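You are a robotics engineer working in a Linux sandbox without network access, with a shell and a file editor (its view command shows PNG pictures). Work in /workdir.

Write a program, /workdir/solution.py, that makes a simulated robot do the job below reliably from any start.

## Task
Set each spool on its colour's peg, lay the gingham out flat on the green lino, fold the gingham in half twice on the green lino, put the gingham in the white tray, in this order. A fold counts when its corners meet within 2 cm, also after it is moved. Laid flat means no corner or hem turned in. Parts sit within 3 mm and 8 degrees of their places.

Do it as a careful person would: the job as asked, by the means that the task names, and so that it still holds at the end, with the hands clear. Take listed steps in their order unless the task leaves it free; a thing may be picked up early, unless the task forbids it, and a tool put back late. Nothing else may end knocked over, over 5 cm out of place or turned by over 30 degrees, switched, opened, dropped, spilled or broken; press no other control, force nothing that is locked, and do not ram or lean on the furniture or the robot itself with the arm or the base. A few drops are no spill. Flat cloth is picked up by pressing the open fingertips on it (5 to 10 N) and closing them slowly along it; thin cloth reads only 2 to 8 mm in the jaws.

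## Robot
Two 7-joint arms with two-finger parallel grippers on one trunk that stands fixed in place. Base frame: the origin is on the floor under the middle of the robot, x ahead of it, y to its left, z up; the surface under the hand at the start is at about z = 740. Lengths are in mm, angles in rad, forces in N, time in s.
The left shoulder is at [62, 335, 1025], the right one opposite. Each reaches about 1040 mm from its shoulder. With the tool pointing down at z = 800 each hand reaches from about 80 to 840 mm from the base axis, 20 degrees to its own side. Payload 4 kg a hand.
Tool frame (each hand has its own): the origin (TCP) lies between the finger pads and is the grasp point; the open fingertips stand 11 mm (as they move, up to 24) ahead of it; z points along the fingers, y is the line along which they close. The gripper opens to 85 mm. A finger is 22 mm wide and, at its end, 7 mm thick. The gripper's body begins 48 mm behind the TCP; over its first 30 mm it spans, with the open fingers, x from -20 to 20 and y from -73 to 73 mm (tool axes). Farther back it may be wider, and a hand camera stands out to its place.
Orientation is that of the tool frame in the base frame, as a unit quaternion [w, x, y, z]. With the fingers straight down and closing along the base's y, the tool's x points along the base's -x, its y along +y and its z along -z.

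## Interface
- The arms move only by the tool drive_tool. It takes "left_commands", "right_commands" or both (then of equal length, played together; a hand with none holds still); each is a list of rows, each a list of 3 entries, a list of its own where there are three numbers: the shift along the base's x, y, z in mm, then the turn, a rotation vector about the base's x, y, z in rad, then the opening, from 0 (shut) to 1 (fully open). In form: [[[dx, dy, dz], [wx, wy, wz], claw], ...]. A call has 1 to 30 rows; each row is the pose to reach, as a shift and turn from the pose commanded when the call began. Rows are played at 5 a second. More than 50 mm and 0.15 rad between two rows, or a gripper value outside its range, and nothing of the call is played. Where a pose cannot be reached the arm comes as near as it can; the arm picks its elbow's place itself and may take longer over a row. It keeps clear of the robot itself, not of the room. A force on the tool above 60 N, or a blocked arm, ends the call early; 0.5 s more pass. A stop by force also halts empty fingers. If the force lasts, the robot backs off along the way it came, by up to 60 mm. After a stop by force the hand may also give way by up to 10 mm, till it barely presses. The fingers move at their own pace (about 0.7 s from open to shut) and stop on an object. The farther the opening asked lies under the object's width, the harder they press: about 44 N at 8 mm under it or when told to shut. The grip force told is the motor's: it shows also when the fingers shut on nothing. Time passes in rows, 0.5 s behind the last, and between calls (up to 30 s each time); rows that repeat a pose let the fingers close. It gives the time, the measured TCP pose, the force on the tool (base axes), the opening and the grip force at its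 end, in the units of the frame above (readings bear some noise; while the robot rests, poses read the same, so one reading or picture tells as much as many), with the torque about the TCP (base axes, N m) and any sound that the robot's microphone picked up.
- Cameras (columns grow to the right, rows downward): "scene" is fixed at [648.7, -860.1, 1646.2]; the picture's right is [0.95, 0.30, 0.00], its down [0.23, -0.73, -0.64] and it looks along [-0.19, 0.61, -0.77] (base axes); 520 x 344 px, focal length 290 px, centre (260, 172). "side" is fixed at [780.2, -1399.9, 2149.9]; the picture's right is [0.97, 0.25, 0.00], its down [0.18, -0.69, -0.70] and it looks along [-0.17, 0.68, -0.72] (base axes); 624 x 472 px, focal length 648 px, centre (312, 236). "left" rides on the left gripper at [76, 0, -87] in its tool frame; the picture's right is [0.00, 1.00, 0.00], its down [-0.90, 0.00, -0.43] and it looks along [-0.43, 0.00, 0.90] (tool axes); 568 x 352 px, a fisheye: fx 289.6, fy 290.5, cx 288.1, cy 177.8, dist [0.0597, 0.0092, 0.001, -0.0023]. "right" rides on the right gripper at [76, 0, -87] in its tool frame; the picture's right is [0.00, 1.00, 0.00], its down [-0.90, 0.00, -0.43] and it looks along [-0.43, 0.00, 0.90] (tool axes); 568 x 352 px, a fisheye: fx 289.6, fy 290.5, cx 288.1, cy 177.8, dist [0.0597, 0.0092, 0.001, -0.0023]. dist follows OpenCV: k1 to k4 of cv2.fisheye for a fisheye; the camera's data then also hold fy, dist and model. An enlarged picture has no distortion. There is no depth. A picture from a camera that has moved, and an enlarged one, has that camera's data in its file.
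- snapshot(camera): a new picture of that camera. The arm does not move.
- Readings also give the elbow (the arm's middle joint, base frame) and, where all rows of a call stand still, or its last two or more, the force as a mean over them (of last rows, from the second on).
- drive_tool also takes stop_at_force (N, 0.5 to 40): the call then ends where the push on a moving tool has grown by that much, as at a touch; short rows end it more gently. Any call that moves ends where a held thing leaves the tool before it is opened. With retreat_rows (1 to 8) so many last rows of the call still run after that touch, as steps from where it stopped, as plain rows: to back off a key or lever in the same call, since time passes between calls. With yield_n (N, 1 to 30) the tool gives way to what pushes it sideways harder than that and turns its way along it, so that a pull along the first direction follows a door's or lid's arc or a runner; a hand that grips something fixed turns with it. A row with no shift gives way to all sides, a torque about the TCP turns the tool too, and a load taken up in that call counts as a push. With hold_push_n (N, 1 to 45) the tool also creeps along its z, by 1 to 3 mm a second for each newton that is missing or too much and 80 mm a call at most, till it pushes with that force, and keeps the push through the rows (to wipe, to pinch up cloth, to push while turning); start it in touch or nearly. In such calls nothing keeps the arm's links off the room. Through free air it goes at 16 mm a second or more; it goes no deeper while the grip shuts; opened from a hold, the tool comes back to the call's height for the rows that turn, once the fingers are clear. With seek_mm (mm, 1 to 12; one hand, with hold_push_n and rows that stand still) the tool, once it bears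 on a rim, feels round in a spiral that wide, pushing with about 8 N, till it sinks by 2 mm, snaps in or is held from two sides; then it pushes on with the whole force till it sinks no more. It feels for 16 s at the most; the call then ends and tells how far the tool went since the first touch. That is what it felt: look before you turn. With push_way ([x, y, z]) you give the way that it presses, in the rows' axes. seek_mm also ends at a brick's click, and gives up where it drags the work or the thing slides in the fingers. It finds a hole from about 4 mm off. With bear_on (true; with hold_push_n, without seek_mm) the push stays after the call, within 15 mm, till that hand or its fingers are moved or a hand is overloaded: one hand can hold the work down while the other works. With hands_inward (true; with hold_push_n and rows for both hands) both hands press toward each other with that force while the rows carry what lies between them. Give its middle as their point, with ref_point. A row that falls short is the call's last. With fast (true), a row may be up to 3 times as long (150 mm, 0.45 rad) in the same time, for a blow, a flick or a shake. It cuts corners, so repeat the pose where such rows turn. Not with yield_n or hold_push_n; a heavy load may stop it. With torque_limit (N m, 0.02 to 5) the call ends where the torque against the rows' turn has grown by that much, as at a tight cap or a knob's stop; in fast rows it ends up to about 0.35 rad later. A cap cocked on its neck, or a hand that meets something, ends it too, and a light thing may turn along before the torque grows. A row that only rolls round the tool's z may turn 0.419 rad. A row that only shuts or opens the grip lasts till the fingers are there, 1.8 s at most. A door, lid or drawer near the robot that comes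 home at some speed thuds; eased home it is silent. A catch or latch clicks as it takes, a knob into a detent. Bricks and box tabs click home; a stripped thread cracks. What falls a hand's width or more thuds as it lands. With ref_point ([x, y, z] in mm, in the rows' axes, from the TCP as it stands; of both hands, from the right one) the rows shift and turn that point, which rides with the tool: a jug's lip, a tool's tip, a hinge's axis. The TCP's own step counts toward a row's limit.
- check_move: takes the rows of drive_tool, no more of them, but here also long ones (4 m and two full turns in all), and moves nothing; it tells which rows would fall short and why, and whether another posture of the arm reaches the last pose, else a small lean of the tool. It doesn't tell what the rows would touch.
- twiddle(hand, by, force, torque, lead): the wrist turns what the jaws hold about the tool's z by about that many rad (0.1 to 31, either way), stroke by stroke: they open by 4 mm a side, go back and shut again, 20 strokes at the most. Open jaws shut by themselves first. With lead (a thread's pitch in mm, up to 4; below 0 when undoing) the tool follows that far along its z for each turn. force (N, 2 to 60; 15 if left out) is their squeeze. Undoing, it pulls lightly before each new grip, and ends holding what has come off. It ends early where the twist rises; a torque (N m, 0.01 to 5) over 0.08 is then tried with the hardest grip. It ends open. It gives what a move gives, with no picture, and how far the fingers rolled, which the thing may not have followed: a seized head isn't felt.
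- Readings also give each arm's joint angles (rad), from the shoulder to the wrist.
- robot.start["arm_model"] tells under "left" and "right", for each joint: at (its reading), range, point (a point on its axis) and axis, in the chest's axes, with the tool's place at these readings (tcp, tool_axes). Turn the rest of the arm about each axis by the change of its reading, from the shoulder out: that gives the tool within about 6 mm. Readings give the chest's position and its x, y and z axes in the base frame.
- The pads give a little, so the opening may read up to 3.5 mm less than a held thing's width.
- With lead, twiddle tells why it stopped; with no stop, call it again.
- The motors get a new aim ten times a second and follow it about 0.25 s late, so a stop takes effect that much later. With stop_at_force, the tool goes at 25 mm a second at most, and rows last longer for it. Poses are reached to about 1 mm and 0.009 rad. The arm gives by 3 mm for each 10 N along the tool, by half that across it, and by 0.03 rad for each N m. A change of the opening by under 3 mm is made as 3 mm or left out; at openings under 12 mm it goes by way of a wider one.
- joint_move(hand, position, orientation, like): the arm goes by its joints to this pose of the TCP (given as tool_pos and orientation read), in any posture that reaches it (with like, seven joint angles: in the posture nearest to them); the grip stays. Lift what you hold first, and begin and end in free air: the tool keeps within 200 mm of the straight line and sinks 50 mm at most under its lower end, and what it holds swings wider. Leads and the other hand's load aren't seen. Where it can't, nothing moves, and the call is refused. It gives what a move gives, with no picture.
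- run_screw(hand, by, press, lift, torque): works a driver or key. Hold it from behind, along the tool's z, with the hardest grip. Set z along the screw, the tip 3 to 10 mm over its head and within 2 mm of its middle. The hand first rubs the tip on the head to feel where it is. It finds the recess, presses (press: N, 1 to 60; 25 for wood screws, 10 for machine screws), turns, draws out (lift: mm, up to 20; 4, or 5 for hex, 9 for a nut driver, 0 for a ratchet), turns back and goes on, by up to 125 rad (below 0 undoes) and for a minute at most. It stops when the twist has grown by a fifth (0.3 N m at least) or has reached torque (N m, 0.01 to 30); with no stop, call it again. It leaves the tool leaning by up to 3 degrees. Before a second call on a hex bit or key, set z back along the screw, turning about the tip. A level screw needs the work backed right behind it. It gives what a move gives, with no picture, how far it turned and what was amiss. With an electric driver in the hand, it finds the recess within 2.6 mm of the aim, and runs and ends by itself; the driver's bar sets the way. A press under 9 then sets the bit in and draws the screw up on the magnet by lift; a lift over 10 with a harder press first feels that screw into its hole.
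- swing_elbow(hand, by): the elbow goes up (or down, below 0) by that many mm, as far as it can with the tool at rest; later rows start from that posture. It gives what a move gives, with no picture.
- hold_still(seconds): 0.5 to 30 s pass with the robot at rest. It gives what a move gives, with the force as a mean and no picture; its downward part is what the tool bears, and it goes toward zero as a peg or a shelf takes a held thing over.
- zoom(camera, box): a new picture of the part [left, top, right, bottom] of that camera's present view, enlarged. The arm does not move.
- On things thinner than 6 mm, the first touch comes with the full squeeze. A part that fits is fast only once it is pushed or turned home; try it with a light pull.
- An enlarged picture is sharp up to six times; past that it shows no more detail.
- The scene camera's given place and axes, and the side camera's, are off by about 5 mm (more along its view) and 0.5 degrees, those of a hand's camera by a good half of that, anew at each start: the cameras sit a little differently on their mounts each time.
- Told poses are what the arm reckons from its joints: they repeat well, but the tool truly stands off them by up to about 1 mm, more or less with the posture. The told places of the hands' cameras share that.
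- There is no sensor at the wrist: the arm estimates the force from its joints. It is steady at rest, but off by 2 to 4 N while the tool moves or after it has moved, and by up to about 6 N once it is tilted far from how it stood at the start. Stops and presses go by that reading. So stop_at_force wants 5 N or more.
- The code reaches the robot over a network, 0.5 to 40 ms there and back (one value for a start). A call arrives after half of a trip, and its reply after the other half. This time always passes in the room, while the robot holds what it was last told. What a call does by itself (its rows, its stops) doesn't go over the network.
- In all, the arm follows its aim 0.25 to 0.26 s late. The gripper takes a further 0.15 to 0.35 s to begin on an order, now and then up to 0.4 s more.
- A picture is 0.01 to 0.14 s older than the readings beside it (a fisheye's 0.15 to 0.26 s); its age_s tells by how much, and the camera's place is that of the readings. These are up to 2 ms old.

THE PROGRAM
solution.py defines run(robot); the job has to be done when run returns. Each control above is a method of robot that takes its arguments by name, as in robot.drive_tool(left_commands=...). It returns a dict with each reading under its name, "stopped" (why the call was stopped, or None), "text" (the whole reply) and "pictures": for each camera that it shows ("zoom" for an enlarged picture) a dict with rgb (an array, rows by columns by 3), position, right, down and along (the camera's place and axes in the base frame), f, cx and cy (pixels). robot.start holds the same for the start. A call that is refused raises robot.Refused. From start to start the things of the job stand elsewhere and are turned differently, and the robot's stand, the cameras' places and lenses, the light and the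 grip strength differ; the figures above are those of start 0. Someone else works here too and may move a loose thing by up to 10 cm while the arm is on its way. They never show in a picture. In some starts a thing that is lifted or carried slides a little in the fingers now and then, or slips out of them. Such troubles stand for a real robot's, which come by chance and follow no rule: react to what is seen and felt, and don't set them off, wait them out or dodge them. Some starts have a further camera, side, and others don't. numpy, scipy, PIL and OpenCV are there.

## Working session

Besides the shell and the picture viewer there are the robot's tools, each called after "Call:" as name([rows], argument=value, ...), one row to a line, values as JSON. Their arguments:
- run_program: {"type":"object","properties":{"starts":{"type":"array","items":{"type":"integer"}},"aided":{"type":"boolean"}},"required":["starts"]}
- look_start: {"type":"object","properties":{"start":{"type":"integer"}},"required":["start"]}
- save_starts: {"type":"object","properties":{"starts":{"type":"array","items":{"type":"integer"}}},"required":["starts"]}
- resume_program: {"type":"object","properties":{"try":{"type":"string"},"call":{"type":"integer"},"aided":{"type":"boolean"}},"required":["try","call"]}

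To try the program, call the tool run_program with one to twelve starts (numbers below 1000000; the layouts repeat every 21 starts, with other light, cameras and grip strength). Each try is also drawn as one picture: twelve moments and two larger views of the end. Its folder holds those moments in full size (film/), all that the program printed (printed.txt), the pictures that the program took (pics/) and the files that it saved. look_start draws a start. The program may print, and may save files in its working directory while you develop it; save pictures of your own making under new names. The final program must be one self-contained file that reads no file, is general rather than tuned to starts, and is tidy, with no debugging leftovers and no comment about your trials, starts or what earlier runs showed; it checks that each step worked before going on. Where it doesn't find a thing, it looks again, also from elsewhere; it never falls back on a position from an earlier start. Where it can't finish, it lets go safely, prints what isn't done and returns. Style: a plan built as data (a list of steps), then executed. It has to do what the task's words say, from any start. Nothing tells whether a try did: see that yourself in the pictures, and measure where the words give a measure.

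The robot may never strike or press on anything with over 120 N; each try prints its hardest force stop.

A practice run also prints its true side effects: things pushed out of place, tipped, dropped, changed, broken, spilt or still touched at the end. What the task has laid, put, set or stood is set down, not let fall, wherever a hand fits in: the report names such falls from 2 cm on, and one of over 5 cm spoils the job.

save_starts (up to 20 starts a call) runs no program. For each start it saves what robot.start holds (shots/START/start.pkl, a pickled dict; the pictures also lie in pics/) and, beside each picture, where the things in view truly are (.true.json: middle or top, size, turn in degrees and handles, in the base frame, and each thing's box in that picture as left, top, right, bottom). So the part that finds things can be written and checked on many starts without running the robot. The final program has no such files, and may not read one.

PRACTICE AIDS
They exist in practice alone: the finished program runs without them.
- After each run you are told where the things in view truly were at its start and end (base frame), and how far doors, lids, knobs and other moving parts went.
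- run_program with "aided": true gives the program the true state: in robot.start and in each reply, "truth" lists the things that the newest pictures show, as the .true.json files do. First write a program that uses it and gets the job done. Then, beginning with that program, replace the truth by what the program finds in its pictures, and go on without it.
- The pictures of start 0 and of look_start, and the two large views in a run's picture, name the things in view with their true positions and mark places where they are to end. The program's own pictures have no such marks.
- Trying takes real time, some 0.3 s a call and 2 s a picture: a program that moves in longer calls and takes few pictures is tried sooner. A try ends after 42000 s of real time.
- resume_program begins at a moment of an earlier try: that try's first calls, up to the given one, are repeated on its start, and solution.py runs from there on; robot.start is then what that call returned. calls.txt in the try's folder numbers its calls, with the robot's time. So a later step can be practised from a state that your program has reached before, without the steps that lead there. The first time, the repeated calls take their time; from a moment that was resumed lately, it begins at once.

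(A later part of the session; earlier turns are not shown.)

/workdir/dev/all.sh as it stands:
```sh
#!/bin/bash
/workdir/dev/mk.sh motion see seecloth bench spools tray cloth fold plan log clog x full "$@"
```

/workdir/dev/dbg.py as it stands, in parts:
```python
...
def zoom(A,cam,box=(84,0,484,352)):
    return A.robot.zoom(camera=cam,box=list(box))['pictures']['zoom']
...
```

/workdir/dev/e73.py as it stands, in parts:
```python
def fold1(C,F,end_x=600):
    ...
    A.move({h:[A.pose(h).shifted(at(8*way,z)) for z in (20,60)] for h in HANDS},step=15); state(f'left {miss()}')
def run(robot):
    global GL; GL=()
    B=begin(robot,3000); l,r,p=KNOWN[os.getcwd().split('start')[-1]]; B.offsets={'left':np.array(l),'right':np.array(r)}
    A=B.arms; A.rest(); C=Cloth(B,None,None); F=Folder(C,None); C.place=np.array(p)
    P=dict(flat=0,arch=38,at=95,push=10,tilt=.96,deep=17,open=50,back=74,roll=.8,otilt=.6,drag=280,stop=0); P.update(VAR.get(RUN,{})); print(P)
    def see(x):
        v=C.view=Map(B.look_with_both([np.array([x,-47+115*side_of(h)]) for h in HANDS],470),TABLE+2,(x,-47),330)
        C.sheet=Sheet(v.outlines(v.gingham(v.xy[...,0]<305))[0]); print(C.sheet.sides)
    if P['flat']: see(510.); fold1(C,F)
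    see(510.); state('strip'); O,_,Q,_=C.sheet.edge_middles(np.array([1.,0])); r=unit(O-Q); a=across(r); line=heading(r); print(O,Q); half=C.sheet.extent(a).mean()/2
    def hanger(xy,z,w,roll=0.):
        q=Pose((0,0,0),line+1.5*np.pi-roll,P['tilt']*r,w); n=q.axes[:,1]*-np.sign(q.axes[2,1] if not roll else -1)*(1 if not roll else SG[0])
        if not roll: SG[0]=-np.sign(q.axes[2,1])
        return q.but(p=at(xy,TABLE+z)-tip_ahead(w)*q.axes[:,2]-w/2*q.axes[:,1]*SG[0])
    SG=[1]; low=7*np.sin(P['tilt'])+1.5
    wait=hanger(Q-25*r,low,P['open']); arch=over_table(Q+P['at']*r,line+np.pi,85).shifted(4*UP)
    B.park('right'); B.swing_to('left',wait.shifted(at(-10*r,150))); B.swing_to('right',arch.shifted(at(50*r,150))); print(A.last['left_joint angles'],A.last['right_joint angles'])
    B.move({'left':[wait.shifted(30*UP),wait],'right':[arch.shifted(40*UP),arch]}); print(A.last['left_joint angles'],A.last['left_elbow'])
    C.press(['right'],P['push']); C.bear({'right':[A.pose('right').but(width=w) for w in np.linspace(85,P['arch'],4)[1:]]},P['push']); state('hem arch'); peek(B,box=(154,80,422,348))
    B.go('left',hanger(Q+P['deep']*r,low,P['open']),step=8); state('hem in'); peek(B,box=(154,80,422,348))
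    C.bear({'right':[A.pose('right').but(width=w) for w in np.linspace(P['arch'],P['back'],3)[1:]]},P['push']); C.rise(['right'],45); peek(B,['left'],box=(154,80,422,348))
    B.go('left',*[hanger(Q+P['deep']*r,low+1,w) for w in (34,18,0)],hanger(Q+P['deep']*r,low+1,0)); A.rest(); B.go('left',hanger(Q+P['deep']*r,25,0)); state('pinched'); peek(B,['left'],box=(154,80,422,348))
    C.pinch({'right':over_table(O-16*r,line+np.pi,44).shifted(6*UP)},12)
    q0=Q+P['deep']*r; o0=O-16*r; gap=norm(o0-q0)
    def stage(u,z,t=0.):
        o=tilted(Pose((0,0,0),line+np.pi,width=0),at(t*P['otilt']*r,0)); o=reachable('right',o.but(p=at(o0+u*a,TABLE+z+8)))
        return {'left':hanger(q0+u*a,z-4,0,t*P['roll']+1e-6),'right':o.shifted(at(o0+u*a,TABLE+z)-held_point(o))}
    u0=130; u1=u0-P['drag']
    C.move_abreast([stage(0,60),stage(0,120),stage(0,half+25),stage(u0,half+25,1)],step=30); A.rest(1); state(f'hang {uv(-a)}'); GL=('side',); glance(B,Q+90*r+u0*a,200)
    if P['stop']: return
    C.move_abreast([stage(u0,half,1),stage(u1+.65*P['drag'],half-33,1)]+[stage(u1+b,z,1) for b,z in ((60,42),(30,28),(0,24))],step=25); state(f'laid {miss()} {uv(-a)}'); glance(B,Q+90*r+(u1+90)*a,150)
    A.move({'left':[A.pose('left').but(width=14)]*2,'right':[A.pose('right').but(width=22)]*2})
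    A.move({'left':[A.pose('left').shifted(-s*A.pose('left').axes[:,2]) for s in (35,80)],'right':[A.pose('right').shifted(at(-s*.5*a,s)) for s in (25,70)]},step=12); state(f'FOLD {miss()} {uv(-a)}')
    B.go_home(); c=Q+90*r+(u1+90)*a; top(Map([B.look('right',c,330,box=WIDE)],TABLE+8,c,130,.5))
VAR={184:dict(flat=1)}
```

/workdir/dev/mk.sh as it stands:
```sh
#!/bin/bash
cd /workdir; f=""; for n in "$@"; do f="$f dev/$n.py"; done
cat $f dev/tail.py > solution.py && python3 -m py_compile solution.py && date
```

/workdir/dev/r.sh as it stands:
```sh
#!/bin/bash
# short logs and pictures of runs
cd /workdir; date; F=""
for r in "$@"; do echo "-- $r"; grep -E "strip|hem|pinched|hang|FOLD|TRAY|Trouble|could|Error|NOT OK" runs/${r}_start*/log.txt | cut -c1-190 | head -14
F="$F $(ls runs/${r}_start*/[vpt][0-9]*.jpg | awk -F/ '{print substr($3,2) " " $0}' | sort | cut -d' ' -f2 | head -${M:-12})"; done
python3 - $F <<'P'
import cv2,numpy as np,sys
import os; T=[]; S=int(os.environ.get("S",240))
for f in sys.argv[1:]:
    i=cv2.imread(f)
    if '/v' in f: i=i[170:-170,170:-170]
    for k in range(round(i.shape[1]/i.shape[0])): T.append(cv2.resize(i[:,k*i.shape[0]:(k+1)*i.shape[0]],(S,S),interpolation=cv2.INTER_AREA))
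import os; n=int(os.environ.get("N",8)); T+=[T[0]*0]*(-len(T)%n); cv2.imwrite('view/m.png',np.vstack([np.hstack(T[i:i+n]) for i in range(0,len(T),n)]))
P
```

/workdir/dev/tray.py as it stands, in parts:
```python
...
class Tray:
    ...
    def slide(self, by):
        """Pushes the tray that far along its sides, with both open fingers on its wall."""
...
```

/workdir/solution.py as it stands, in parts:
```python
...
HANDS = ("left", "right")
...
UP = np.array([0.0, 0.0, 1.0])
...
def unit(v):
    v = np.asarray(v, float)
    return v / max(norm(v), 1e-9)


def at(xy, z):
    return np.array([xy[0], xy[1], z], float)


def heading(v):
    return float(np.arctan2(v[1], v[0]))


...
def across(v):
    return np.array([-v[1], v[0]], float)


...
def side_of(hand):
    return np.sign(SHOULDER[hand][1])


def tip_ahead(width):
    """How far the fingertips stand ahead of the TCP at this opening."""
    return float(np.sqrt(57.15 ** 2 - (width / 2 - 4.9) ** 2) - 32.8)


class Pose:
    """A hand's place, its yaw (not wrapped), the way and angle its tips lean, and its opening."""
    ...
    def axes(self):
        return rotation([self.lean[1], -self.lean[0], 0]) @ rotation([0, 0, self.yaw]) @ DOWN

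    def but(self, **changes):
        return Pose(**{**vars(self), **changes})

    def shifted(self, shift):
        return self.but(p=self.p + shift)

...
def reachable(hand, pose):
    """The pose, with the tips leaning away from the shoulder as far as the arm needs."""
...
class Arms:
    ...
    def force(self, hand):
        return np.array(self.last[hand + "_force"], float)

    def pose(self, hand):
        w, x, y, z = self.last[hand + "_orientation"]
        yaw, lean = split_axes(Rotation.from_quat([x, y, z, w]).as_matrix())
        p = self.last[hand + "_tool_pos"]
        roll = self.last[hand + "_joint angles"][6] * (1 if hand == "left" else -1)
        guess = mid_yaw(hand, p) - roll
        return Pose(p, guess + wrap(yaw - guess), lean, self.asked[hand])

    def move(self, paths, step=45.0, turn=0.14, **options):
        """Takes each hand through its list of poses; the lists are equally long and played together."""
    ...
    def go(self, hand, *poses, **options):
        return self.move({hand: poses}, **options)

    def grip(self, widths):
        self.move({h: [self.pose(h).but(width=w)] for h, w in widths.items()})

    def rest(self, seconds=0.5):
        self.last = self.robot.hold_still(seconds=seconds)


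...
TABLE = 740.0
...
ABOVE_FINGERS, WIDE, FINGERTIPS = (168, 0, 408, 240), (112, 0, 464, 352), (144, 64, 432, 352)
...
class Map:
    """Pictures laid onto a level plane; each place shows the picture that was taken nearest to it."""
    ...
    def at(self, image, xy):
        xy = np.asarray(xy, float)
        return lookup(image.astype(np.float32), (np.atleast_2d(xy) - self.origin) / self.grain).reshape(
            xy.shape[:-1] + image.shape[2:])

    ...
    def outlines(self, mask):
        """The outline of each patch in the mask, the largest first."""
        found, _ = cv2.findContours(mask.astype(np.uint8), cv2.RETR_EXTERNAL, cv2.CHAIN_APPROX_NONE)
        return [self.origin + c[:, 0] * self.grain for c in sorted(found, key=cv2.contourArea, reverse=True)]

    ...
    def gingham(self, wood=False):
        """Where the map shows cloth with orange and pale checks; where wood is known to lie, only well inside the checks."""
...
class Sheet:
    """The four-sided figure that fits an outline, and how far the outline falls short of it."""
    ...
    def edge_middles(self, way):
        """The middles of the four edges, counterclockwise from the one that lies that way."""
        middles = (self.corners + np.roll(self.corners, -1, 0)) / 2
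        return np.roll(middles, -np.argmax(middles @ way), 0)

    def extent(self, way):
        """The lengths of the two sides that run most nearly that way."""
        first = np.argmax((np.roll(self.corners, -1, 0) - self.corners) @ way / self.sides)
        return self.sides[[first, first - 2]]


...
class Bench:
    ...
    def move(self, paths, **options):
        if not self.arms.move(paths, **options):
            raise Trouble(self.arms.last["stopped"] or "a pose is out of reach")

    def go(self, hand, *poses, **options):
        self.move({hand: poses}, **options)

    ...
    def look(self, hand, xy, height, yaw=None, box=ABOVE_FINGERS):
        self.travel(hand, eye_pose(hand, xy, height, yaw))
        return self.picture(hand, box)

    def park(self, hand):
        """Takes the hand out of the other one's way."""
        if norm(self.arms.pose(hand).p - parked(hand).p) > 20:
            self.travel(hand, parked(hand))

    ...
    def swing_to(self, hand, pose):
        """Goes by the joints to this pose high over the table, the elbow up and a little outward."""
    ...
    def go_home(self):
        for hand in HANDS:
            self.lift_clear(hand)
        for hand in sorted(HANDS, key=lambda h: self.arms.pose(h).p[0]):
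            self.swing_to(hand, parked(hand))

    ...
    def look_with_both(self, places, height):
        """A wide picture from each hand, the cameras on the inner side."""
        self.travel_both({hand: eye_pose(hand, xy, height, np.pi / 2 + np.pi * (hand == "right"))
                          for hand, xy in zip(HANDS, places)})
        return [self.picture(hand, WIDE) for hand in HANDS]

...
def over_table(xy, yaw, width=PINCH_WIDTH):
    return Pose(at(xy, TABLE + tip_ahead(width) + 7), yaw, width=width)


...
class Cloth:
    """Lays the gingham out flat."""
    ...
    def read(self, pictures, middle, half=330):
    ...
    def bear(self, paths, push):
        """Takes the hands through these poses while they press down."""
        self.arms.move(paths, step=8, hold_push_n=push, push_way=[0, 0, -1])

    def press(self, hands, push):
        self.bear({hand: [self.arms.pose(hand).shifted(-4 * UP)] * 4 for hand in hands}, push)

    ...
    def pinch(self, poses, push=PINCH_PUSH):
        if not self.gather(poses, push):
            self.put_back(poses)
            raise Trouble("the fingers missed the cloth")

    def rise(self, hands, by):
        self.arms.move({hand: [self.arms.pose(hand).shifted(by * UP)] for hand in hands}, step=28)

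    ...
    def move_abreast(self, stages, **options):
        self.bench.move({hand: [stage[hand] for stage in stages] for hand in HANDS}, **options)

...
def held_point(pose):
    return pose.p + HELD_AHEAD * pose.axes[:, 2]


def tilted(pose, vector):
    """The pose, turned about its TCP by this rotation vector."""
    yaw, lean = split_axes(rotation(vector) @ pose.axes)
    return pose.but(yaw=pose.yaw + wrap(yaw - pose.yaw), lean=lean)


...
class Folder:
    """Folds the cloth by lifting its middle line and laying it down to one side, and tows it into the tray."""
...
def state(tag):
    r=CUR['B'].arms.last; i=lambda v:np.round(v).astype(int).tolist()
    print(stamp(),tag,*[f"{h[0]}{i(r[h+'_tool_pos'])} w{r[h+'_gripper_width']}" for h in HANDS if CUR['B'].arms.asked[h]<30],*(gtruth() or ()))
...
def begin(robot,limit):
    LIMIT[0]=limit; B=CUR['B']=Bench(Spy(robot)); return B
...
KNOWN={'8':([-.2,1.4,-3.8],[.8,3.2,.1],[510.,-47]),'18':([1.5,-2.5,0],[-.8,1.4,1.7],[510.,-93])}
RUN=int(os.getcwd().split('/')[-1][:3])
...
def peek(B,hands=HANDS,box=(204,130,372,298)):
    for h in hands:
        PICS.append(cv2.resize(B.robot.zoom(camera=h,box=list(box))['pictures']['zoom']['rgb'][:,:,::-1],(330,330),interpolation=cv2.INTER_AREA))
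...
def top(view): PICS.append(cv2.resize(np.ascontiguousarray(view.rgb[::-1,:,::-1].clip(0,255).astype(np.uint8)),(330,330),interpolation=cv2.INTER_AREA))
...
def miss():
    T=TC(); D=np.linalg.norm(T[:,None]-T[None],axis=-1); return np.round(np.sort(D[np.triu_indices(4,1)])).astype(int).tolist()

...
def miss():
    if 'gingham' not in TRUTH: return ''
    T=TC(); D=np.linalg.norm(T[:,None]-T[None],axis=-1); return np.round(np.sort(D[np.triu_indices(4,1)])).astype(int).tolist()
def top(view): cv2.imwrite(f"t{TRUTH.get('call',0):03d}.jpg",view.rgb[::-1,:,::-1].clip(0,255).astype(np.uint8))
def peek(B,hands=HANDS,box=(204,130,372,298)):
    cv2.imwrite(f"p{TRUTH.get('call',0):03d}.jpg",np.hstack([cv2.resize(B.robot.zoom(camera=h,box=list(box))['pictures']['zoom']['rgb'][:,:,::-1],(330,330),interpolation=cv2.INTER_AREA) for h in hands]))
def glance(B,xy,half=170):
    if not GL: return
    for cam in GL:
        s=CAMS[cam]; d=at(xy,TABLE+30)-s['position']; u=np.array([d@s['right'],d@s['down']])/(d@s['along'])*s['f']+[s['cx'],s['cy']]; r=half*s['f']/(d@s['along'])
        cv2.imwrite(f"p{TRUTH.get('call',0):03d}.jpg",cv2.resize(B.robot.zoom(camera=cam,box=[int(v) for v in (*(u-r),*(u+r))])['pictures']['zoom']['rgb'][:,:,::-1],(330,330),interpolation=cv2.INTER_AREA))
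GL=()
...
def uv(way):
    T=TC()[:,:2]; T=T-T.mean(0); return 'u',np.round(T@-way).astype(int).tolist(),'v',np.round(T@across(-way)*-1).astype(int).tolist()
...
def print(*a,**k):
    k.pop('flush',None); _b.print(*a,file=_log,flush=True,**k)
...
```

```bash
cd /workdir && python3 - <<'P'
src=open('dev/e73.py').read()
head=src[:src.index('def run(robot):')]
open('dev/e74.py','w').write(head+'''def run(robot):
    global GL; GL=()
    B=begin(robot,3000); l,r,p=KNOWN[os.getcwd().split('start')[-1]]; B.offsets={'left':np.array(l),'right':np.array(r)}
    A=B.arms; A.rest(); C=Cloth(B,None,None); F=Folder(C,None); C.place=np.array(p)
    P=dict(flat=0,arch=38,at=85,push=10,tilt=.92,deep=6,open=56,off=15,otilt=.6,drag=280,stop=0,endz=18); P.update(VAR.get(RUN,{})); print(P)
    def see(x):
        v=C.view=Map(B.look_with_both([np.array([x,-47+115*side_of(h)]) for h in HANDS],470),TABLE+2,(x,-47),330)
        C.sheet=Sheet(v.outlines(v.gingham(v.xy[...,0]<305))[0]); print(C.sheet.sides)
    if P['flat']: see(510.); fold1(C,F,660)
    see(560.); state('strip'); O,_,Q,_=C.sheet.edge_middles(np.array([1.,0])); r=unit(O-Q); a=across(r); line=heading(r); print(O,Q); half=C.sheet.extent(a).mean()/2
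    q0=Q+P['off']*a
    def hanger(xy,z,w):
        q=Pose((0,0,0),line+.5*np.pi,P['tilt']*r,w); n=q.axes[:,1]*-np.sign(q.axes[2,1])
        return q.but(p=at(xy,TABLE+z)-tip_ahead(w)*q.axes[:,2]-w/2*n)
    low=7*np.sin(P['tilt'])+1.5
    wait=hanger(q0-22*r,low,P['open']); arch=over_table(q0+P['at']*r,line+np.pi,85).shifted(4*UP)
    B.park('right'); B.swing_to('left',wait.shifted(at(30*r,150))); B.swing_to('right',arch.shifted(at(50*r,150))); print(A.last['left_joint angles'],A.last['right_joint angles'])
    B.move({'left':[wait.shifted(40*UP),wait],'right':[arch.shifted(40*UP),arch]}); print(A.last['left_joint angles'],A.last['left_elbow'],A.force('left'))
    C.press(['right'],P['push']); C.bear({'right':[A.pose('right').but(width=w) for w in np.linspace(85,P['arch'],4)[1:]]},P['push']); state('hem arch'); peek(B,box=(154,80,422,348))
    B.go('left',hanger(q0+P['deep']*r,low,P['open']),step=8); state(f"hem in {A.force('left')}"); peek(B,box=(154,80,422,348))
    A.grip({'left':0}); state('pinched'); peek(B,box=(154,80,422,348))
    A.grip({'right':P['arch']+12}); C.rise(['right'],45); peek(B,['left'],box=(154,80,422,348))
    if P['stop']==1: return
    C.pinch({'right':reachable('right',over_table(O-16*r,line+np.pi,44).shifted(6*UP))},12)
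    h0=A.pose('left'); qh=h0.p+tip_ahead(0)*h0.axes[:,2]; o0=O-16*r
    def stage(u,z,t=0.,dz=0):
        o=tilted(Pose((0,0,0),line+np.pi,width=0),at(t*P['otilt']*r,0)); o=reachable('right',o.but(p=at(o0+u*a,TABLE+z+8)))
        return {'left':hanger(qh[:2]+u*a,z+dz,0),'right':o.shifted(at(o0+u*a,TABLE+z)-held_point(o))}
    u0=130; u1=u0-P['drag']
    C.move_abreast([stage(0,60),stage(0,120),stage(0,half+25),stage(u0,half+25,1)],step=30); A.rest(1); state(f'hang {uv(-a)}'); GL=('side',); glance(B,Q+90*r+u0*a,200)
    if P['stop']: return
    C.move_abreast([stage(u0,half,1),stage(u1+.65*P['drag'],half-33,1)]+[stage(u1+b,z,1,dz) for b,z,dz in ((60,42,0),(30,28,0),(0,22,P['endz']-22))],step=25); state(f'laid {miss()} {uv(-a)}'); glance(B,Q+90*r+(u1+90)*a,150)
    A.grip({'left':12}); B.go('left',A.pose('left').shifted(at(-45*r,0)),A.pose('left').shifted(at(-45*r,60)),step=10); state(f'hem out {miss()} {uv(-a)}')
    A.move({'right':[A.pose('right').but(width=22)]*2})
    A.move({'right':[A.pose('right').shifted(at(-s*.5*a,s)) for s in (25,70)]},step=12); state(f'FOLD {miss()} {uv(-a)}')
    B.go_home(); c=Q+90*r+(u1+90)*a; top(Map([B.look('right',c,330,box=WIDE)],TABLE+8,c,130,.5))
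VAR={185:dict(flat=1)}
''')
P
dev/all.sh e74 && python3 -c "import ast;ast.parse(open('solution.py').read())"
```

```text
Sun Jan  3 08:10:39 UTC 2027
```

Call:
resume_program(try="034_start8", call=110, aided=true)

```text
start 8: the program ran to its end; ended at 360 s after 67 calls; force stops 0; side effects: none; picture: runs/185_start8/film.png
truly, at the start (base frame, mm): red linen spool middle [493.0, 207.0, 769.0], turned -90.0 degrees; green linen spool middle [641.0, 231.0, 769.0], turned -14.0 degrees; blue linen spool middle [373.0, 207.0, 769.0], turned -90.0 degrees; yellow linen spool middle [433.0, 207.0, 769.0], turned -90.0 degrees; black linen spool middle [553.0, 207.0, 769.0], turned -90.0 degrees; gingham middle [778.0, 235.0, 759.0], its own corners [[781.0, 200.0, 742.0], [794.0, 108.0, 756.0], [798.0, 100.0, 763.0], [672.0, 289.0, 741.0]], 27% lying open; green lino top [590.0, -85.0, 740.0], turned -90.0 degrees; fabric tray top [476.0, -430.0, 744.0], turned -73.0 degrees; thread stand middle [493.0, 295.0, 772.0], turned -90.0 degrees; thread board middle [493.0, 255.0, 744.0], turned -90.0 degrees; white tray middle [476.0, -430.0, 755.0], turned -73.0 degrees; yellow painting t-shirt middle [766.0, -410.0, 775.0], its own corners (two of the hem, then the upper outer ends) [[847.0, -415.0, 742.0], [771.0, -433.0, 741.0], [750.0, -312.0, 741.0], [827.0, -483.0, 743.0]], the middle of its top edge [674.0, -357.0, 742.0], 17% lying open
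truly, at the end (base frame, mm): red linen spool middle [493.0, 207.0, 769.0], turned -90.0 degrees; green linen spool middle [672.0, 236.0, 754.0], turned -90.0 degrees; blue linen spool middle [373.0, 207.0, 769.0], turned -90.0 degrees; yellow linen spool middle [433.0, 207.0, 769.0], turned -90.0 degrees; black linen spool middle [553.0, 207.0, 769.0], turned -90.0 degrees; gingham middle [622.0, -101.0, 748.0], its own corners [[454.0, -55.0, 741.0], [516.0, -37.0, 741.0], [646.0, -5.0, 741.0], [675.0, -16.0, 741.0]], 36% lying open; green lino top [590.0, -85.0, 740.0], turned -90.0 degrees; fabric tray top [476.0, -430.0, 744.0], turned -73.0 degrees; white tray middle [476.0, -430.0, 755.0], turned -73.0 degrees; thread stand middle [493.0, 295.0, 772.0], turned -90.0 degrees; thread board middle [493.0, 255.0, 744.0], turned -90.0 degrees; yellow painting t-shirt middle [766.0, -410.0, 775.0], its own corners (two of the hem, then the upper outer ends) [[847.0, -415.0, 742.0], [771.0, -433.0, 741.0], [750.0, -312.0, 741.0], [827.0, -483.0, 743.0]], the middle of its top edge [674.0, -357.0, 742.0], 17% lying open
```

```bash
cd /workdir && cut -c1-260 runs/185_start8/log.txt | tail -30; S=300 N=5 M=14 dev/r.sh 185 >/dev/null
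```

```text
{'flat': 1, 'arch': 38, 'at': 85, 'push': 10, 'tilt': 0.92, 'deep': 6, 'open': 56, 'off': 15, 'otilt': 0.6, 'drag': 280, 'stop': 0, 'endz': 18}
[379.3 355.1 372.6 351.7]
  middle off -3.3 0.163
  middle off 2.3 0.158
[18 t271] pinched l[518, 120, 791] w2.8 r[514, -214, 790] w2.0 [[351, 132, 741], [346, -224, 743], [682, -232, 741], [685, 122, 746]] 0.9
[20 t275] hang l[370, 120, 965] w2.8 r[370, -215, 965] w2.0 [[349, 128, 766], [361, -224, 767], [372, -230, 767], [376, 120, 769]] 0.11
[25 t286] left [8, 9, 351, 355, 358, 362] [[487, 132, 743], [487, -226, 743], [494, -230, 741], [492, 125, 741]] 0.5
[193.7 347.5 193.6 361.6]
[30 t291] strip [[487, 132, 743], [487, -226, 743], [494, -230, 741], [492, 125, 741]] 0.5
[674.2 -47.6] [480.7 -47.9]
[1.162, 0.579, 0.086, 1.96, 1.475, 0.756, -0.77] [0.36, 0.909, -0.335, 0.911, 0.267, 1.358, -0.627]
[1.222, 0.922, 0.08, 2.037, 1.838, 0.796, -1.372] [180.1, 16.9, 1279.1] [ 0.5  1.9 -0.7]
[36 t310] hem arch [[489, 110, 743], [486, -197, 743], [492, -202, 741], [494, 103, 741]] 0.43
[39 t312] hem in [-1.6  1.   1.6] [[489, 110, 743], [486, -197, 743], [492, -202, 741], [494, 103, 741]] 0.43
[42 t314] pinched l[488, -33, 782] w2.0 [[489, 110, 743], [486, -197, 743], [492, -202, 741], [494, 103, 741]] 0.43
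[46 t317]   NOT OK {'right': (array([568., -31., 809.]), 3.14, array([0., 0.]), array([565., -32., 800.]), 3.14, [0.384, 0.92, -0.291, 1.272, 0.278, 0.991, -0.717])} None []
[51 t325]   NOT OK {'right': (array([661., -48., 794.]), 3.14, array([0., 0.]), array([658., -48., 784.]), 3.14, [0.335, 1.11, -0.284, 0.887, 0.272, 1.175, -0.574])} None []
[51 t325] pinched l[488, -33, 782] w2.0 r[658, -48, 784] w2.8 [[489, 109, 743], [510, -200, 744], [515, -204, 741], [494, 102, 741]] 0.42
[53 t330] hang ('u', [82, -15, -43, -24], 'v', [-108, -48, 63, 92]) l[489, 96, 956] w2.0 r[658, 75, 952] w2.8 [[454, 150, 828], [515, 53, 775], [626, 25, 741], [655, 44, 741]] 0.14
[55 t335] laid [31, 64, 133, 159, 197, 223] ('u', [-26, -9, 23, 12], 'v', [-118, -56, 73, 102]) l[488, -182, 773] w2.0 r[658, -204, 772] w2.8 [[455, -54, 741], [517, -37, 741], [646, -5, 741], [675, -16, 741]] 0.34
[58 t340] hem out [31, 65, 133, 159, 197, 223] ('u', [-27, -9, 23, 12], 'v', [-118, -56, 73, 102]) l[442, -182, 832] w12.0 r[658, -204, 772] w2.8 [[455, -55, 741], [517, -37, 741], [646, -5, 741], [675, -16, 741]] 0.35
[60 t343] FOLD [31, 65, 134, 160, 198, 224] ('u', [-27, -9, 23, 12], 'v', [-119, -57, 73, 102]) l[442, -182, 832] w12.0 r[658, -239, 843] w22.0 [[454, -55, 741], [516, -37, 741], [646, -5, 741], [675, -16, 741]] 0.36
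```

View /workdir/view/m.png

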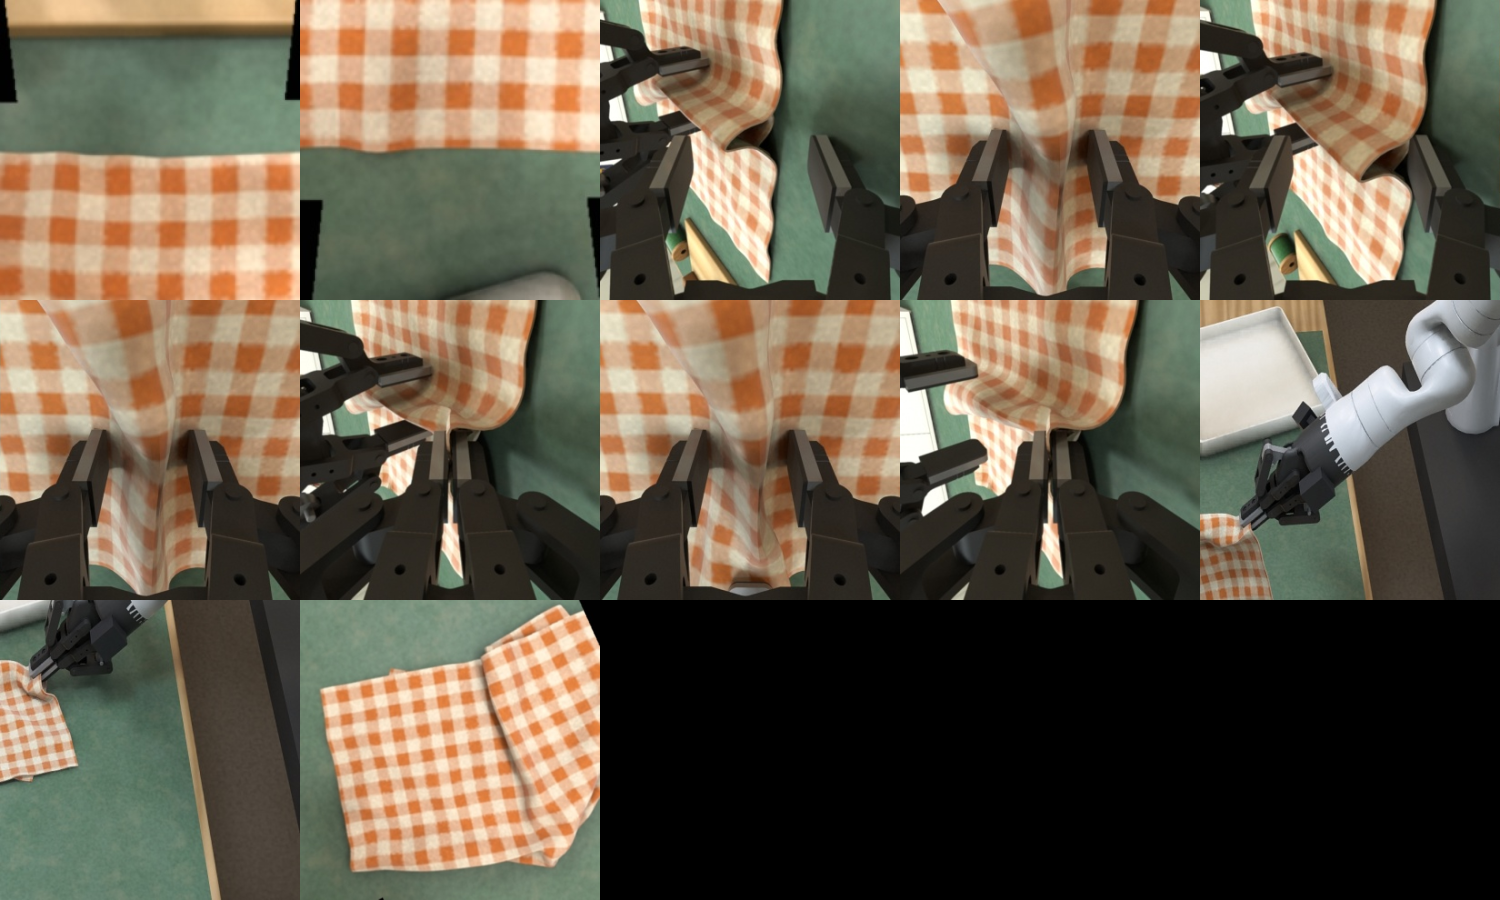

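```bash
cd /workdir && sed -n '133,138p' runs/185_start8/calls.txt | cut -c1-100; sed -i 's/^VAR=.*/VAR={186:dict(deep=24),187:dict(deep=24,arch=46,at=75)}/' dev/e74.py && dev/all.sh e74
```

```text
133 283.4 s drive_tool
134 284.5 s drive_tool
135 286.0 s drive_tool
136 289.0 s drive_tool
137 290.0 s hold_still
138 290.0 s zoom
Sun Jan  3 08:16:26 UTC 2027
```

Call:
resume_program(try="185_start8", call=135, aided=true)

```text
start 8: the program ran to its end; ended at 359 s after 43 calls; force stops 0; side effects: none; picture: runs/186_start8/film.png
truly, at the start (base frame, mm): red linen spool middle [493.0, 207.0, 769.0], turned -90.0 degrees; green linen spool middle [641.0, 231.0, 769.0], turned -14.0 degrees; blue linen spool middle [373.0, 207.0, 769.0], turned -90.0 degrees; yellow linen spool middle [433.0, 207.0, 769.0], turned -90.0 degrees; black linen spool middle [553.0, 207.0, 769.0], turned -90.0 degrees; gingham middle [778.0, 235.0, 759.0], its own corners [[781.0, 200.0, 742.0], [794.0, 108.0, 756.0], [798.0, 100.0, 763.0], [672.0, 289.0, 741.0]], 27% lying open; green lino top [590.0, -85.0, 740.0], turned -90.0 degrees; fabric tray top [476.0, -430.0, 744.0], turned -73.0 degrees; thread stand middle [493.0, 295.0, 772.0], turned -90.0 degrees; thread board middle [493.0, 255.0, 744.0], turned -90.0 degrees; white tray middle [476.0, -430.0, 755.0], turned -73.0 degrees; yellow painting t-shirt middle [766.0, -410.0, 775.0], its own corners (two of the hem, then the upper outer ends) [[847.0, -415.0, 742.0], [771.0, -433.0, 741.0], [750.0, -312.0, 741.0], [827.0, -483.0, 743.0]], the middle of its top edge [674.0, -357.0, 742.0], 17% lying open
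truly, at the end (base frame, mm): red linen spool middle [493.0, 207.0, 769.0], turned -90.0 degrees; green linen spool middle [672.0, 236.0, 754.0], turned -90.0 degrees; blue linen spool middle [373.0, 207.0, 769.0], turned -90.0 degrees; yellow linen spool middle [433.0, 207.0, 769.0], turned -90.0 degrees; black linen spool middle [553.0, 207.0, 769.0], turned -90.0 degrees; gingham middle [620.0, -103.0, 749.0], its own corners [[469.0, -38.0, 741.0], [505.0, -56.0, 741.0], [620.0, -51.0, 741.0], [723.0, 40.0, 741.0]], 36% lying open; green lino top [590.0, -85.0, 740.0], turned -90.0 degrees; fabric tray top [476.0, -430.0, 744.0], turned -73.0 degrees; white tray middle [476.0, -430.0, 755.0], turned -73.0 degrees; thread stand middle [493.0, 295.0, 772.0], turned -90.0 degrees; thread board middle [493.0, 255.0, 744.0], turned -90.0 degrees; yellow painting t-shirt middle [766.0, -410.0, 775.0], its own corners (two of the hem, then the upper outer ends) [[847.0, -415.0, 742.0], [771.0, -433.0, 741.0], [750.0, -312.0, 741.0], [827.0, -483.0, 743.0]], the middle of its top edge [674.0, -357.0, 742.0], 17% lying open
```

```bash
cd /workdir && cut -c1-220 runs/186_start8/log.txt | tail -14; S=330 N=4 M=14 dev/r.sh 186 >/dev/null
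```

```text
[6 t292] strip [[487, 132, 743], [487, -226, 743], [494, -230, 741], [492, 125, 741]] 0.5
[673.6 -47.4] [480.2 -47.9]
[1.159, 0.572, 0.082, 1.967, 1.484, 0.747, -0.771] [0.363, 0.906, -0.33, 0.915, 0.265, 1.358, -0.63]
[1.234, 0.93, 0.086, 2.03, 1.819, 0.803, -1.375] [176.9, 13.0, 1276.0] [0.7 4.  2.2]
[12 t311] hem arch [[489, 111, 743], [486, -197, 743], [492, -202, 741], [495, 104, 741]] 0.43
[15 t312] hem in [-4.   2.4 -0.2] [[489, 110, 743], [485, -197, 743], [492, -202, 741], [495, 103, 741]] 0.43
[18 t315] pinched l[506, -33, 781] w1.6 [[489, 110, 743], [484, -195, 743], [491, -200, 741], [494, 103, 741]] 0.43
[22 t317]   NOT OK {'right': (array([569., -30., 810.]), 3.15, array([0., 0.]), array([564., -33., 800.]), 3.15, [0.386, 0.916, -0.29, 1.278, 0.276, 0.986, -0.712])} None []
[27 t325]   NOT OK {'right': (array([661., -48., 795.]), 3.14, array([0., 0.]), array([658., -47., 784.]), 3.15, [0.339, 1.11, -0.278, 0.885, 0.269, 1.175, -0.567])} None []
[27 t325] pinched l[506, -33, 781] w1.6 r[658, -47, 784] w2.8 [[489, 110, 743], [513, -203, 744], [518, -206, 741], [494, 103, 741]] 0.42
[29 t330] hang ('u', [14, 0, -56, 42], 'v', [-99, -54, 66, 86]) l[505, 97, 958] w1.6 r[658, 75, 953] w2.8 [[452, 103, 820], [497, 89, 799], [617, 33, 741], [637, 131, 741]] 0.14
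[31 t335] laid [40, 115, 137, 152, 238, 265] ('u', [-11, -29, -25, 65], 'v', [-110, -74, 41, 144]) l[507, -183, 773] w1.6 r[658, -203, 773] w2.8 [[469, -38, 741], [505, -56, 741], [620, -51, 741], [723, 39, 741]] 0.34
[34 t339] hem out [40, 115, 137, 152, 238, 265] ('u', [-11, -29, -25, 65], 'v', [-110, -74, 41, 144]) l[462, -184, 833] w11.6 r[658, -203, 772] w2.8 [[469, -38, 741], [505, -56, 741], [620, -51, 741], [723, 39, 741]] 0.3
[36 t343] FOLD [40, 115, 137, 152, 238, 266] ('u', [-11, -30, -25, 66], 'v', [-110, -74, 41, 144]) l[462, -184, 832] w11.6 r[658, -238, 843] w22.0 [[469, -38, 741], [505, -56, 741], [620, -51, 741], [723, 40, 741]] 0.36
```

View /workdir/view/m.png

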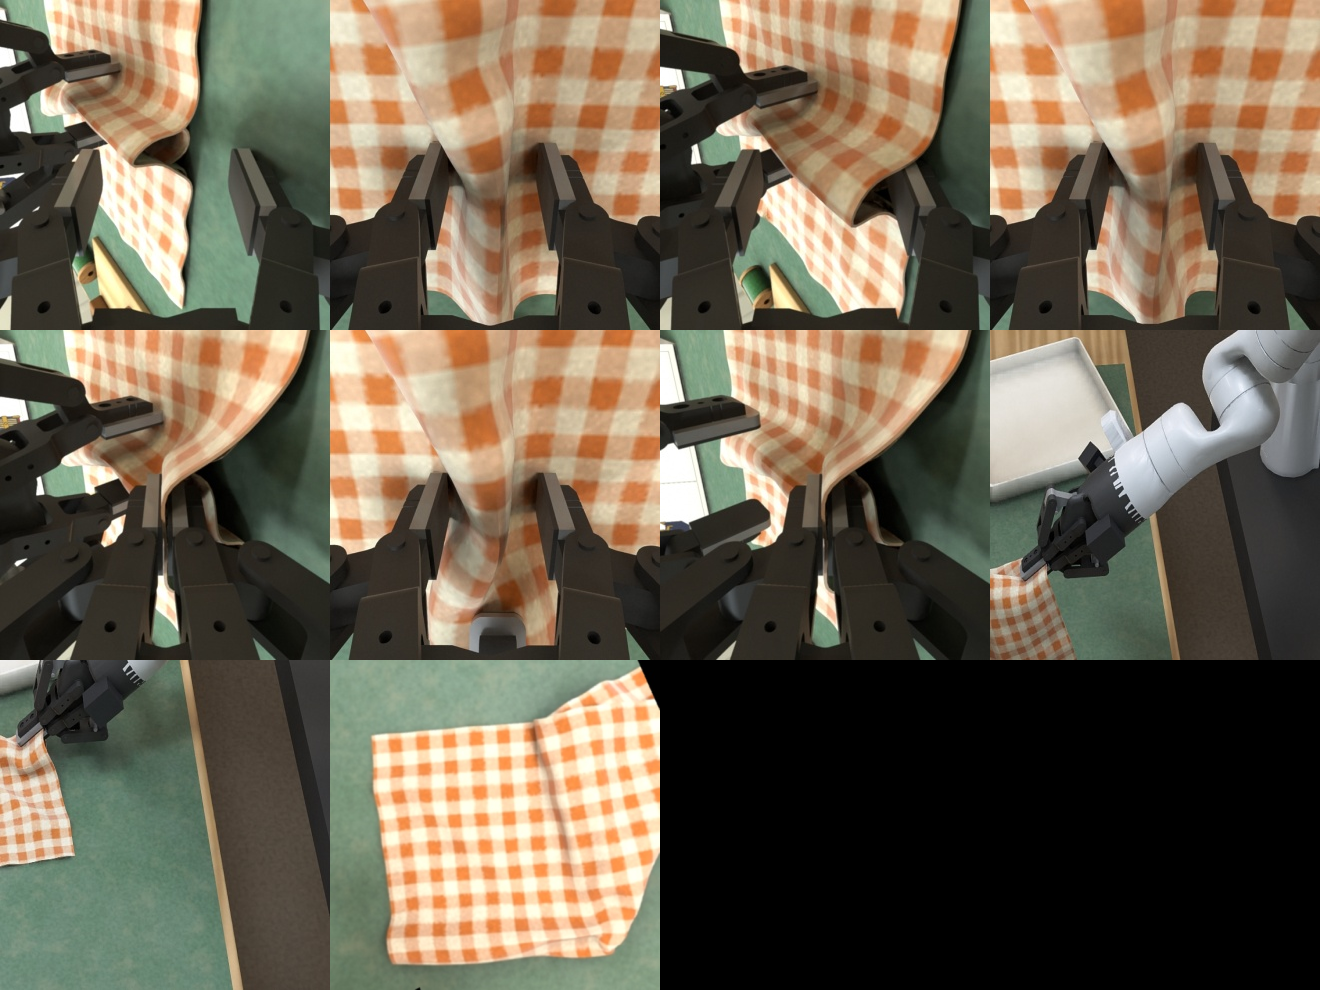

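```bash
cd /workdir && ls runs/186_start8/pics | grep -v json | head -12; python3 - <<'P'
import cv2,glob,numpy as np
F=sorted(f for f in glob.glob('runs/186_start8/pics/*zoom*.png'))
print(F)
I=[cv2.rotate(cv2.imread(F[i]),cv2.ROTATE_90_CLOCKWISE) for i in (2,4,6)]
cv2.imwrite('view/m.png',np.hstack([cv2.resize(i[150:450,130:430],(500,500),interpolation=cv2.INTER_CUBIC) for i in I]))
P
```

```text
174_zoom.png
176_zoom.png
184_zoom.png
185_zoom.png
187_zoom.png
188_zoom.png
190_zoom.png
191_zoom.png
194_zoom.png
202_zoom.png
204_zoom.png
217_zoom.png
['runs/186_start8/pics/174_zoom.png', 'runs/186_start8/pics/176_zoom.png', 'runs/186_start8/pics/184_zoom.png', 'runs/186_start8/pics/185_zoom.png', 'runs/186_start8/pics/187_zoom.png', 'runs/186_start8/pics/188_zoom.png', 'runs/186_start8/pics/190_zoom.png', 'runs/186_start8/pics/191_zoom.png', 'runs/186_start8/pics/194_zoom.png', 'runs/186_start8/pics/202_zoom.png', 'runs/186_start8/pics/204_zoom.png', 'runs/186_start8/pics/217_zoom.png']
```

View /workdir/view/m.png

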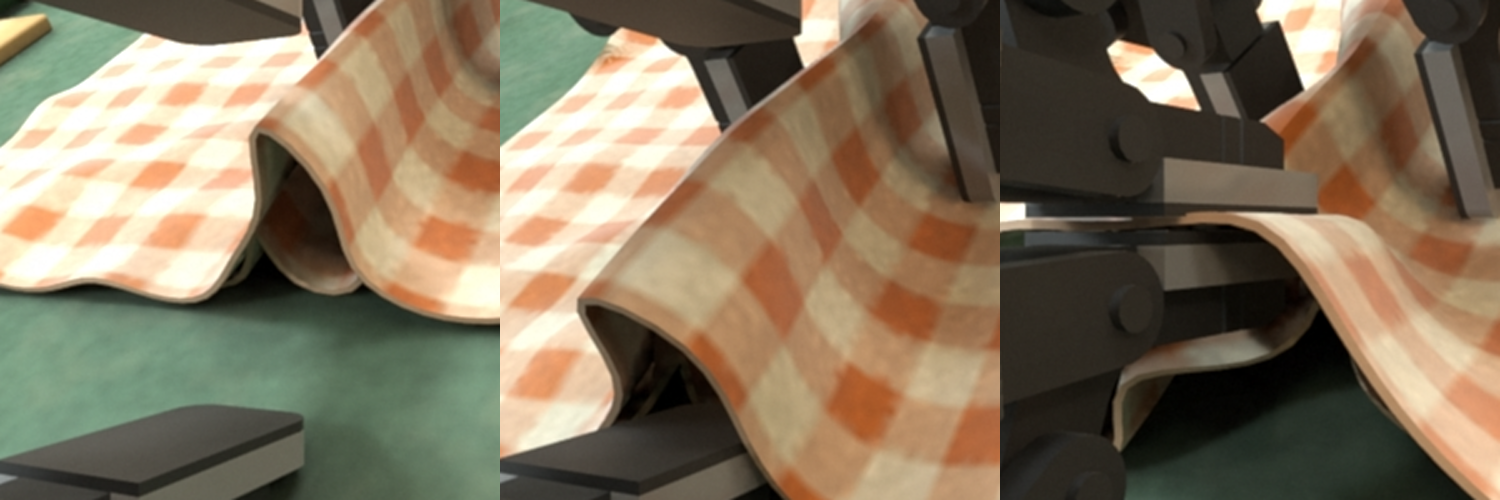

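```bash
cd /workdir && cat > dev/e75.py <<'P'
def run(robot):
    B=begin(robot,3000); l,r,p=KNOWN[os.getcwd().split('start')[-1]]; B.offsets={'left':np.array(l),'right':np.array(r)}
    A=B.arms; A.rest(); C=Cloth(B,None,None); C.place=np.array(p)
    O,Q=np.array([674,-47.5]),np.array([480.5,-48]); r=unit(O-Q); a=across(r); line=heading(r); tilt=.92
    def hanger(xy,z,w):
        q=Pose((0,0,0),line+.5*np.pi,tilt*r,w); n=q.axes[:,1]*-np.sign(q.axes[2,1])
        return q.but(p=at(xy,TABLE+z)-tip_ahead(w)*q.axes[:,2]-w/2*n)
    B.park('right'); B.swing_to('left',hanger(Q,160,56)); B.swing_to('right',over_table(Q+130*r,line+np.pi,85).shifted(150*UP)); ims=[]
    for off,w0,w1,side,deep,push in VAR[RUN]:
        c=Q+off*a; arch=over_table(c+deep*r,line+np.pi,w0).shifted(4*UP); slide=at(side*(w0-w1)/2*a,0)
        wait=hanger(c+slide[:2]-30*r,9,56)
        B.move({'left':[wait.shifted(10*UP),wait],'right':[arch.shifted(25*UP),arch]})
        C.press(['right'],push); p0=A.pose('right')
        C.bear({'right':[p0.but(width=w0+t*(w1-w0)).shifted(t*slide) for t in np.linspace(0,1,7)[1:]]},push); state(f'hem arch {off,w0,w1,side,deep,push}')
        ims.append(cv2.resize(cv2.rotate(robot.zoom(camera='left',box=[214,130,354,270])['pictures']['zoom']['rgb'][:,:,::-1].copy(),cv2.ROTATE_90_CLOCKWISE),(330,330),interpolation=cv2.INTER_AREA))
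        p1=A.pose('right'); C.bear({'right':[p1.but(width=w1+t*(w0-w1)).shifted(-t*slide) for t in np.linspace(0,1,4)[1:]]},push); C.rise(['right'],25)
    ims+=[ims[0]*0]*(-len(ims)%4); cv2.imwrite('humps.jpg',np.vstack([np.hstack(ims[i:i+4]) for i in range(0,len(ims),4)]))
VAR={187:[(15,85,45,1,85,10),(22,85,45,1,85,10),(22,72,36,1,85,10),(15,58,26,1,85,10),(15,58,26,0,85,10),(15,85,45,-1,85,5),(22,72,36,0,85,10),(15,85,45,1,150,10)]}
P
dev/all.sh e75
```

```text
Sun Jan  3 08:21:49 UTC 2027
```

Call:
resume_program(try="185_start8", call=135, aided=true)

```text
start 8: the program ran to its end; ended at 358 s after 53 calls; force stops 0; side effects: none; picture: runs/187_start8/film.png
truly, at the start (base frame, mm): red linen spool middle [493.0, 207.0, 769.0], turned -90.0 degrees; green linen spool middle [641.0, 231.0, 769.0], turned -14.0 degrees; blue linen spool middle [373.0, 207.0, 769.0], turned -90.0 degrees; yellow linen spool middle [433.0, 207.0, 769.0], turned -90.0 degrees; black linen spool middle [553.0, 207.0, 769.0], turned -90.0 degrees; gingham middle [778.0, 235.0, 759.0], its own corners [[781.0, 200.0, 742.0], [794.0, 108.0, 756.0], [798.0, 100.0, 763.0], [672.0, 289.0, 741.0]], 27% lying open; green lino top [590.0, -85.0, 740.0], turned -90.0 degrees; fabric tray top [476.0, -430.0, 744.0], turned -73.0 degrees; thread stand middle [493.0, 295.0, 772.0], turned -90.0 degrees; thread board middle [493.0, 255.0, 744.0], turned -90.0 degrees; white tray middle [476.0, -430.0, 755.0], turned -73.0 degrees; yellow painting t-shirt middle [766.0, -410.0, 775.0], its own corners (two of the hem, then the upper outer ends) [[847.0, -415.0, 742.0], [771.0, -433.0, 741.0], [750.0, -312.0, 741.0], [827.0, -483.0, 743.0]], the middle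 of its top edge [674.0, -357.0, 742.0], 17% lying open
truly, at the end (base frame, mm): red linen spool middle [493.0, 207.0, 769.0], turned -90.0 degrees; green linen spool middle [672.0, 236.0, 754.0], turned -90.0 degrees; blue linen spool middle [373.0, 207.0, 769.0], turned -90.0 degrees; yellow linen spool middle [433.0, 207.0, 769.0], turned -90.0 degrees; black linen spool middle [553.0, 207.0, 769.0], turned -90.0 degrees; gingham middle [581.0, -25.0, 746.0], its own corners [[497.0, 132.0, 743.0], [496.0, -178.0, 743.0], [503.0, -182.0, 741.0], [501.0, 125.0, 741.0]], 42% lying open; green lino top [590.0, -85.0, 740.0], turned -90.0 degrees; fabric tray top [476.0, -430.0, 744.0], turned -73.0 degrees; thread board middle [493.0, 255.0, 744.0], turned -90.0 degrees; thread stand middle [493.0, 295.0, 772.0], turned -90.0 degrees; binding leaflet middle [982.0, 150.0, 873.0], turned -90.0 degrees; yellow painting t-shirt middle [766.0, -410.0, 775.0], its own corners (two of the hem, then the upper outer ends) [[847.0, -415.0, 742.0], [771.0, -433.0, 741.0], [750.0, -312.0, 741.0], [827.0, -483.0, 743.0]], the middle of its top edge [674.0, -357.0, 742.0], 17% lying open; white tray middle [476.0, -430.0, 755.0], turned -73.0 degrees; mailer leaflet middle [982.0, -320.0, 873.0], turned -90.0 degrees
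```

```bash
cd /workdir && cut -c1-200 runs/187_start8/log.txt | tail -14; cp runs/187_start8/humps.jpg view/h.jpg
```

```text
[8 t306] hem arch (15, 85, 45, 1, 85, 10) [[488, 128, 743], [486, -183, 743], [493, -188, 741], [493, 121, 741]] 0.44
[13 t312] hem arch (22, 85, 45, 1, 85, 10) [[488, 135, 743], [489, -167, 743], [496, -171, 741], [493, 128, 741]] 0.43
[18 t319] hem arch (22, 72, 36, 1, 85, 10) [[489, 137, 743], [490, -161, 743], [497, -165, 741], [494, 130, 741]] 0.42
[23 t326] hem arch (15, 58, 26, 1, 85, 10) r[568, -15, 766] w23.6 [[490, 143, 743], [489, -161, 743], [496, -166, 741], [495, 137, 741]] 0.42
[28 t335] hem arch (15, 58, 26, 0, 85, 10) r[568, -31, 766] w24.0 [[488, 129, 743], [490, -176, 743], [497, -180, 741], [493, 122, 741]] 0.43
[33 t342] hem arch (15, 85, 45, -1, 85, 5) [[489, 106, 743], [491, -190, 743], [498, -194, 741], [494, 99, 741]] 0.42
[38 t350] hem arch (22, 72, 36, 0, 85, 10) [[493, 111, 743], [494, -169, 743], [501, -173, 741], [498, 104, 741]] 0.39
[43 t357] hem arch (15, 85, 45, 1, 150, 10) [[499, 128, 743], [516, -169, 743], [524, -172, 741], [504, 121, 741]] 0.39
```

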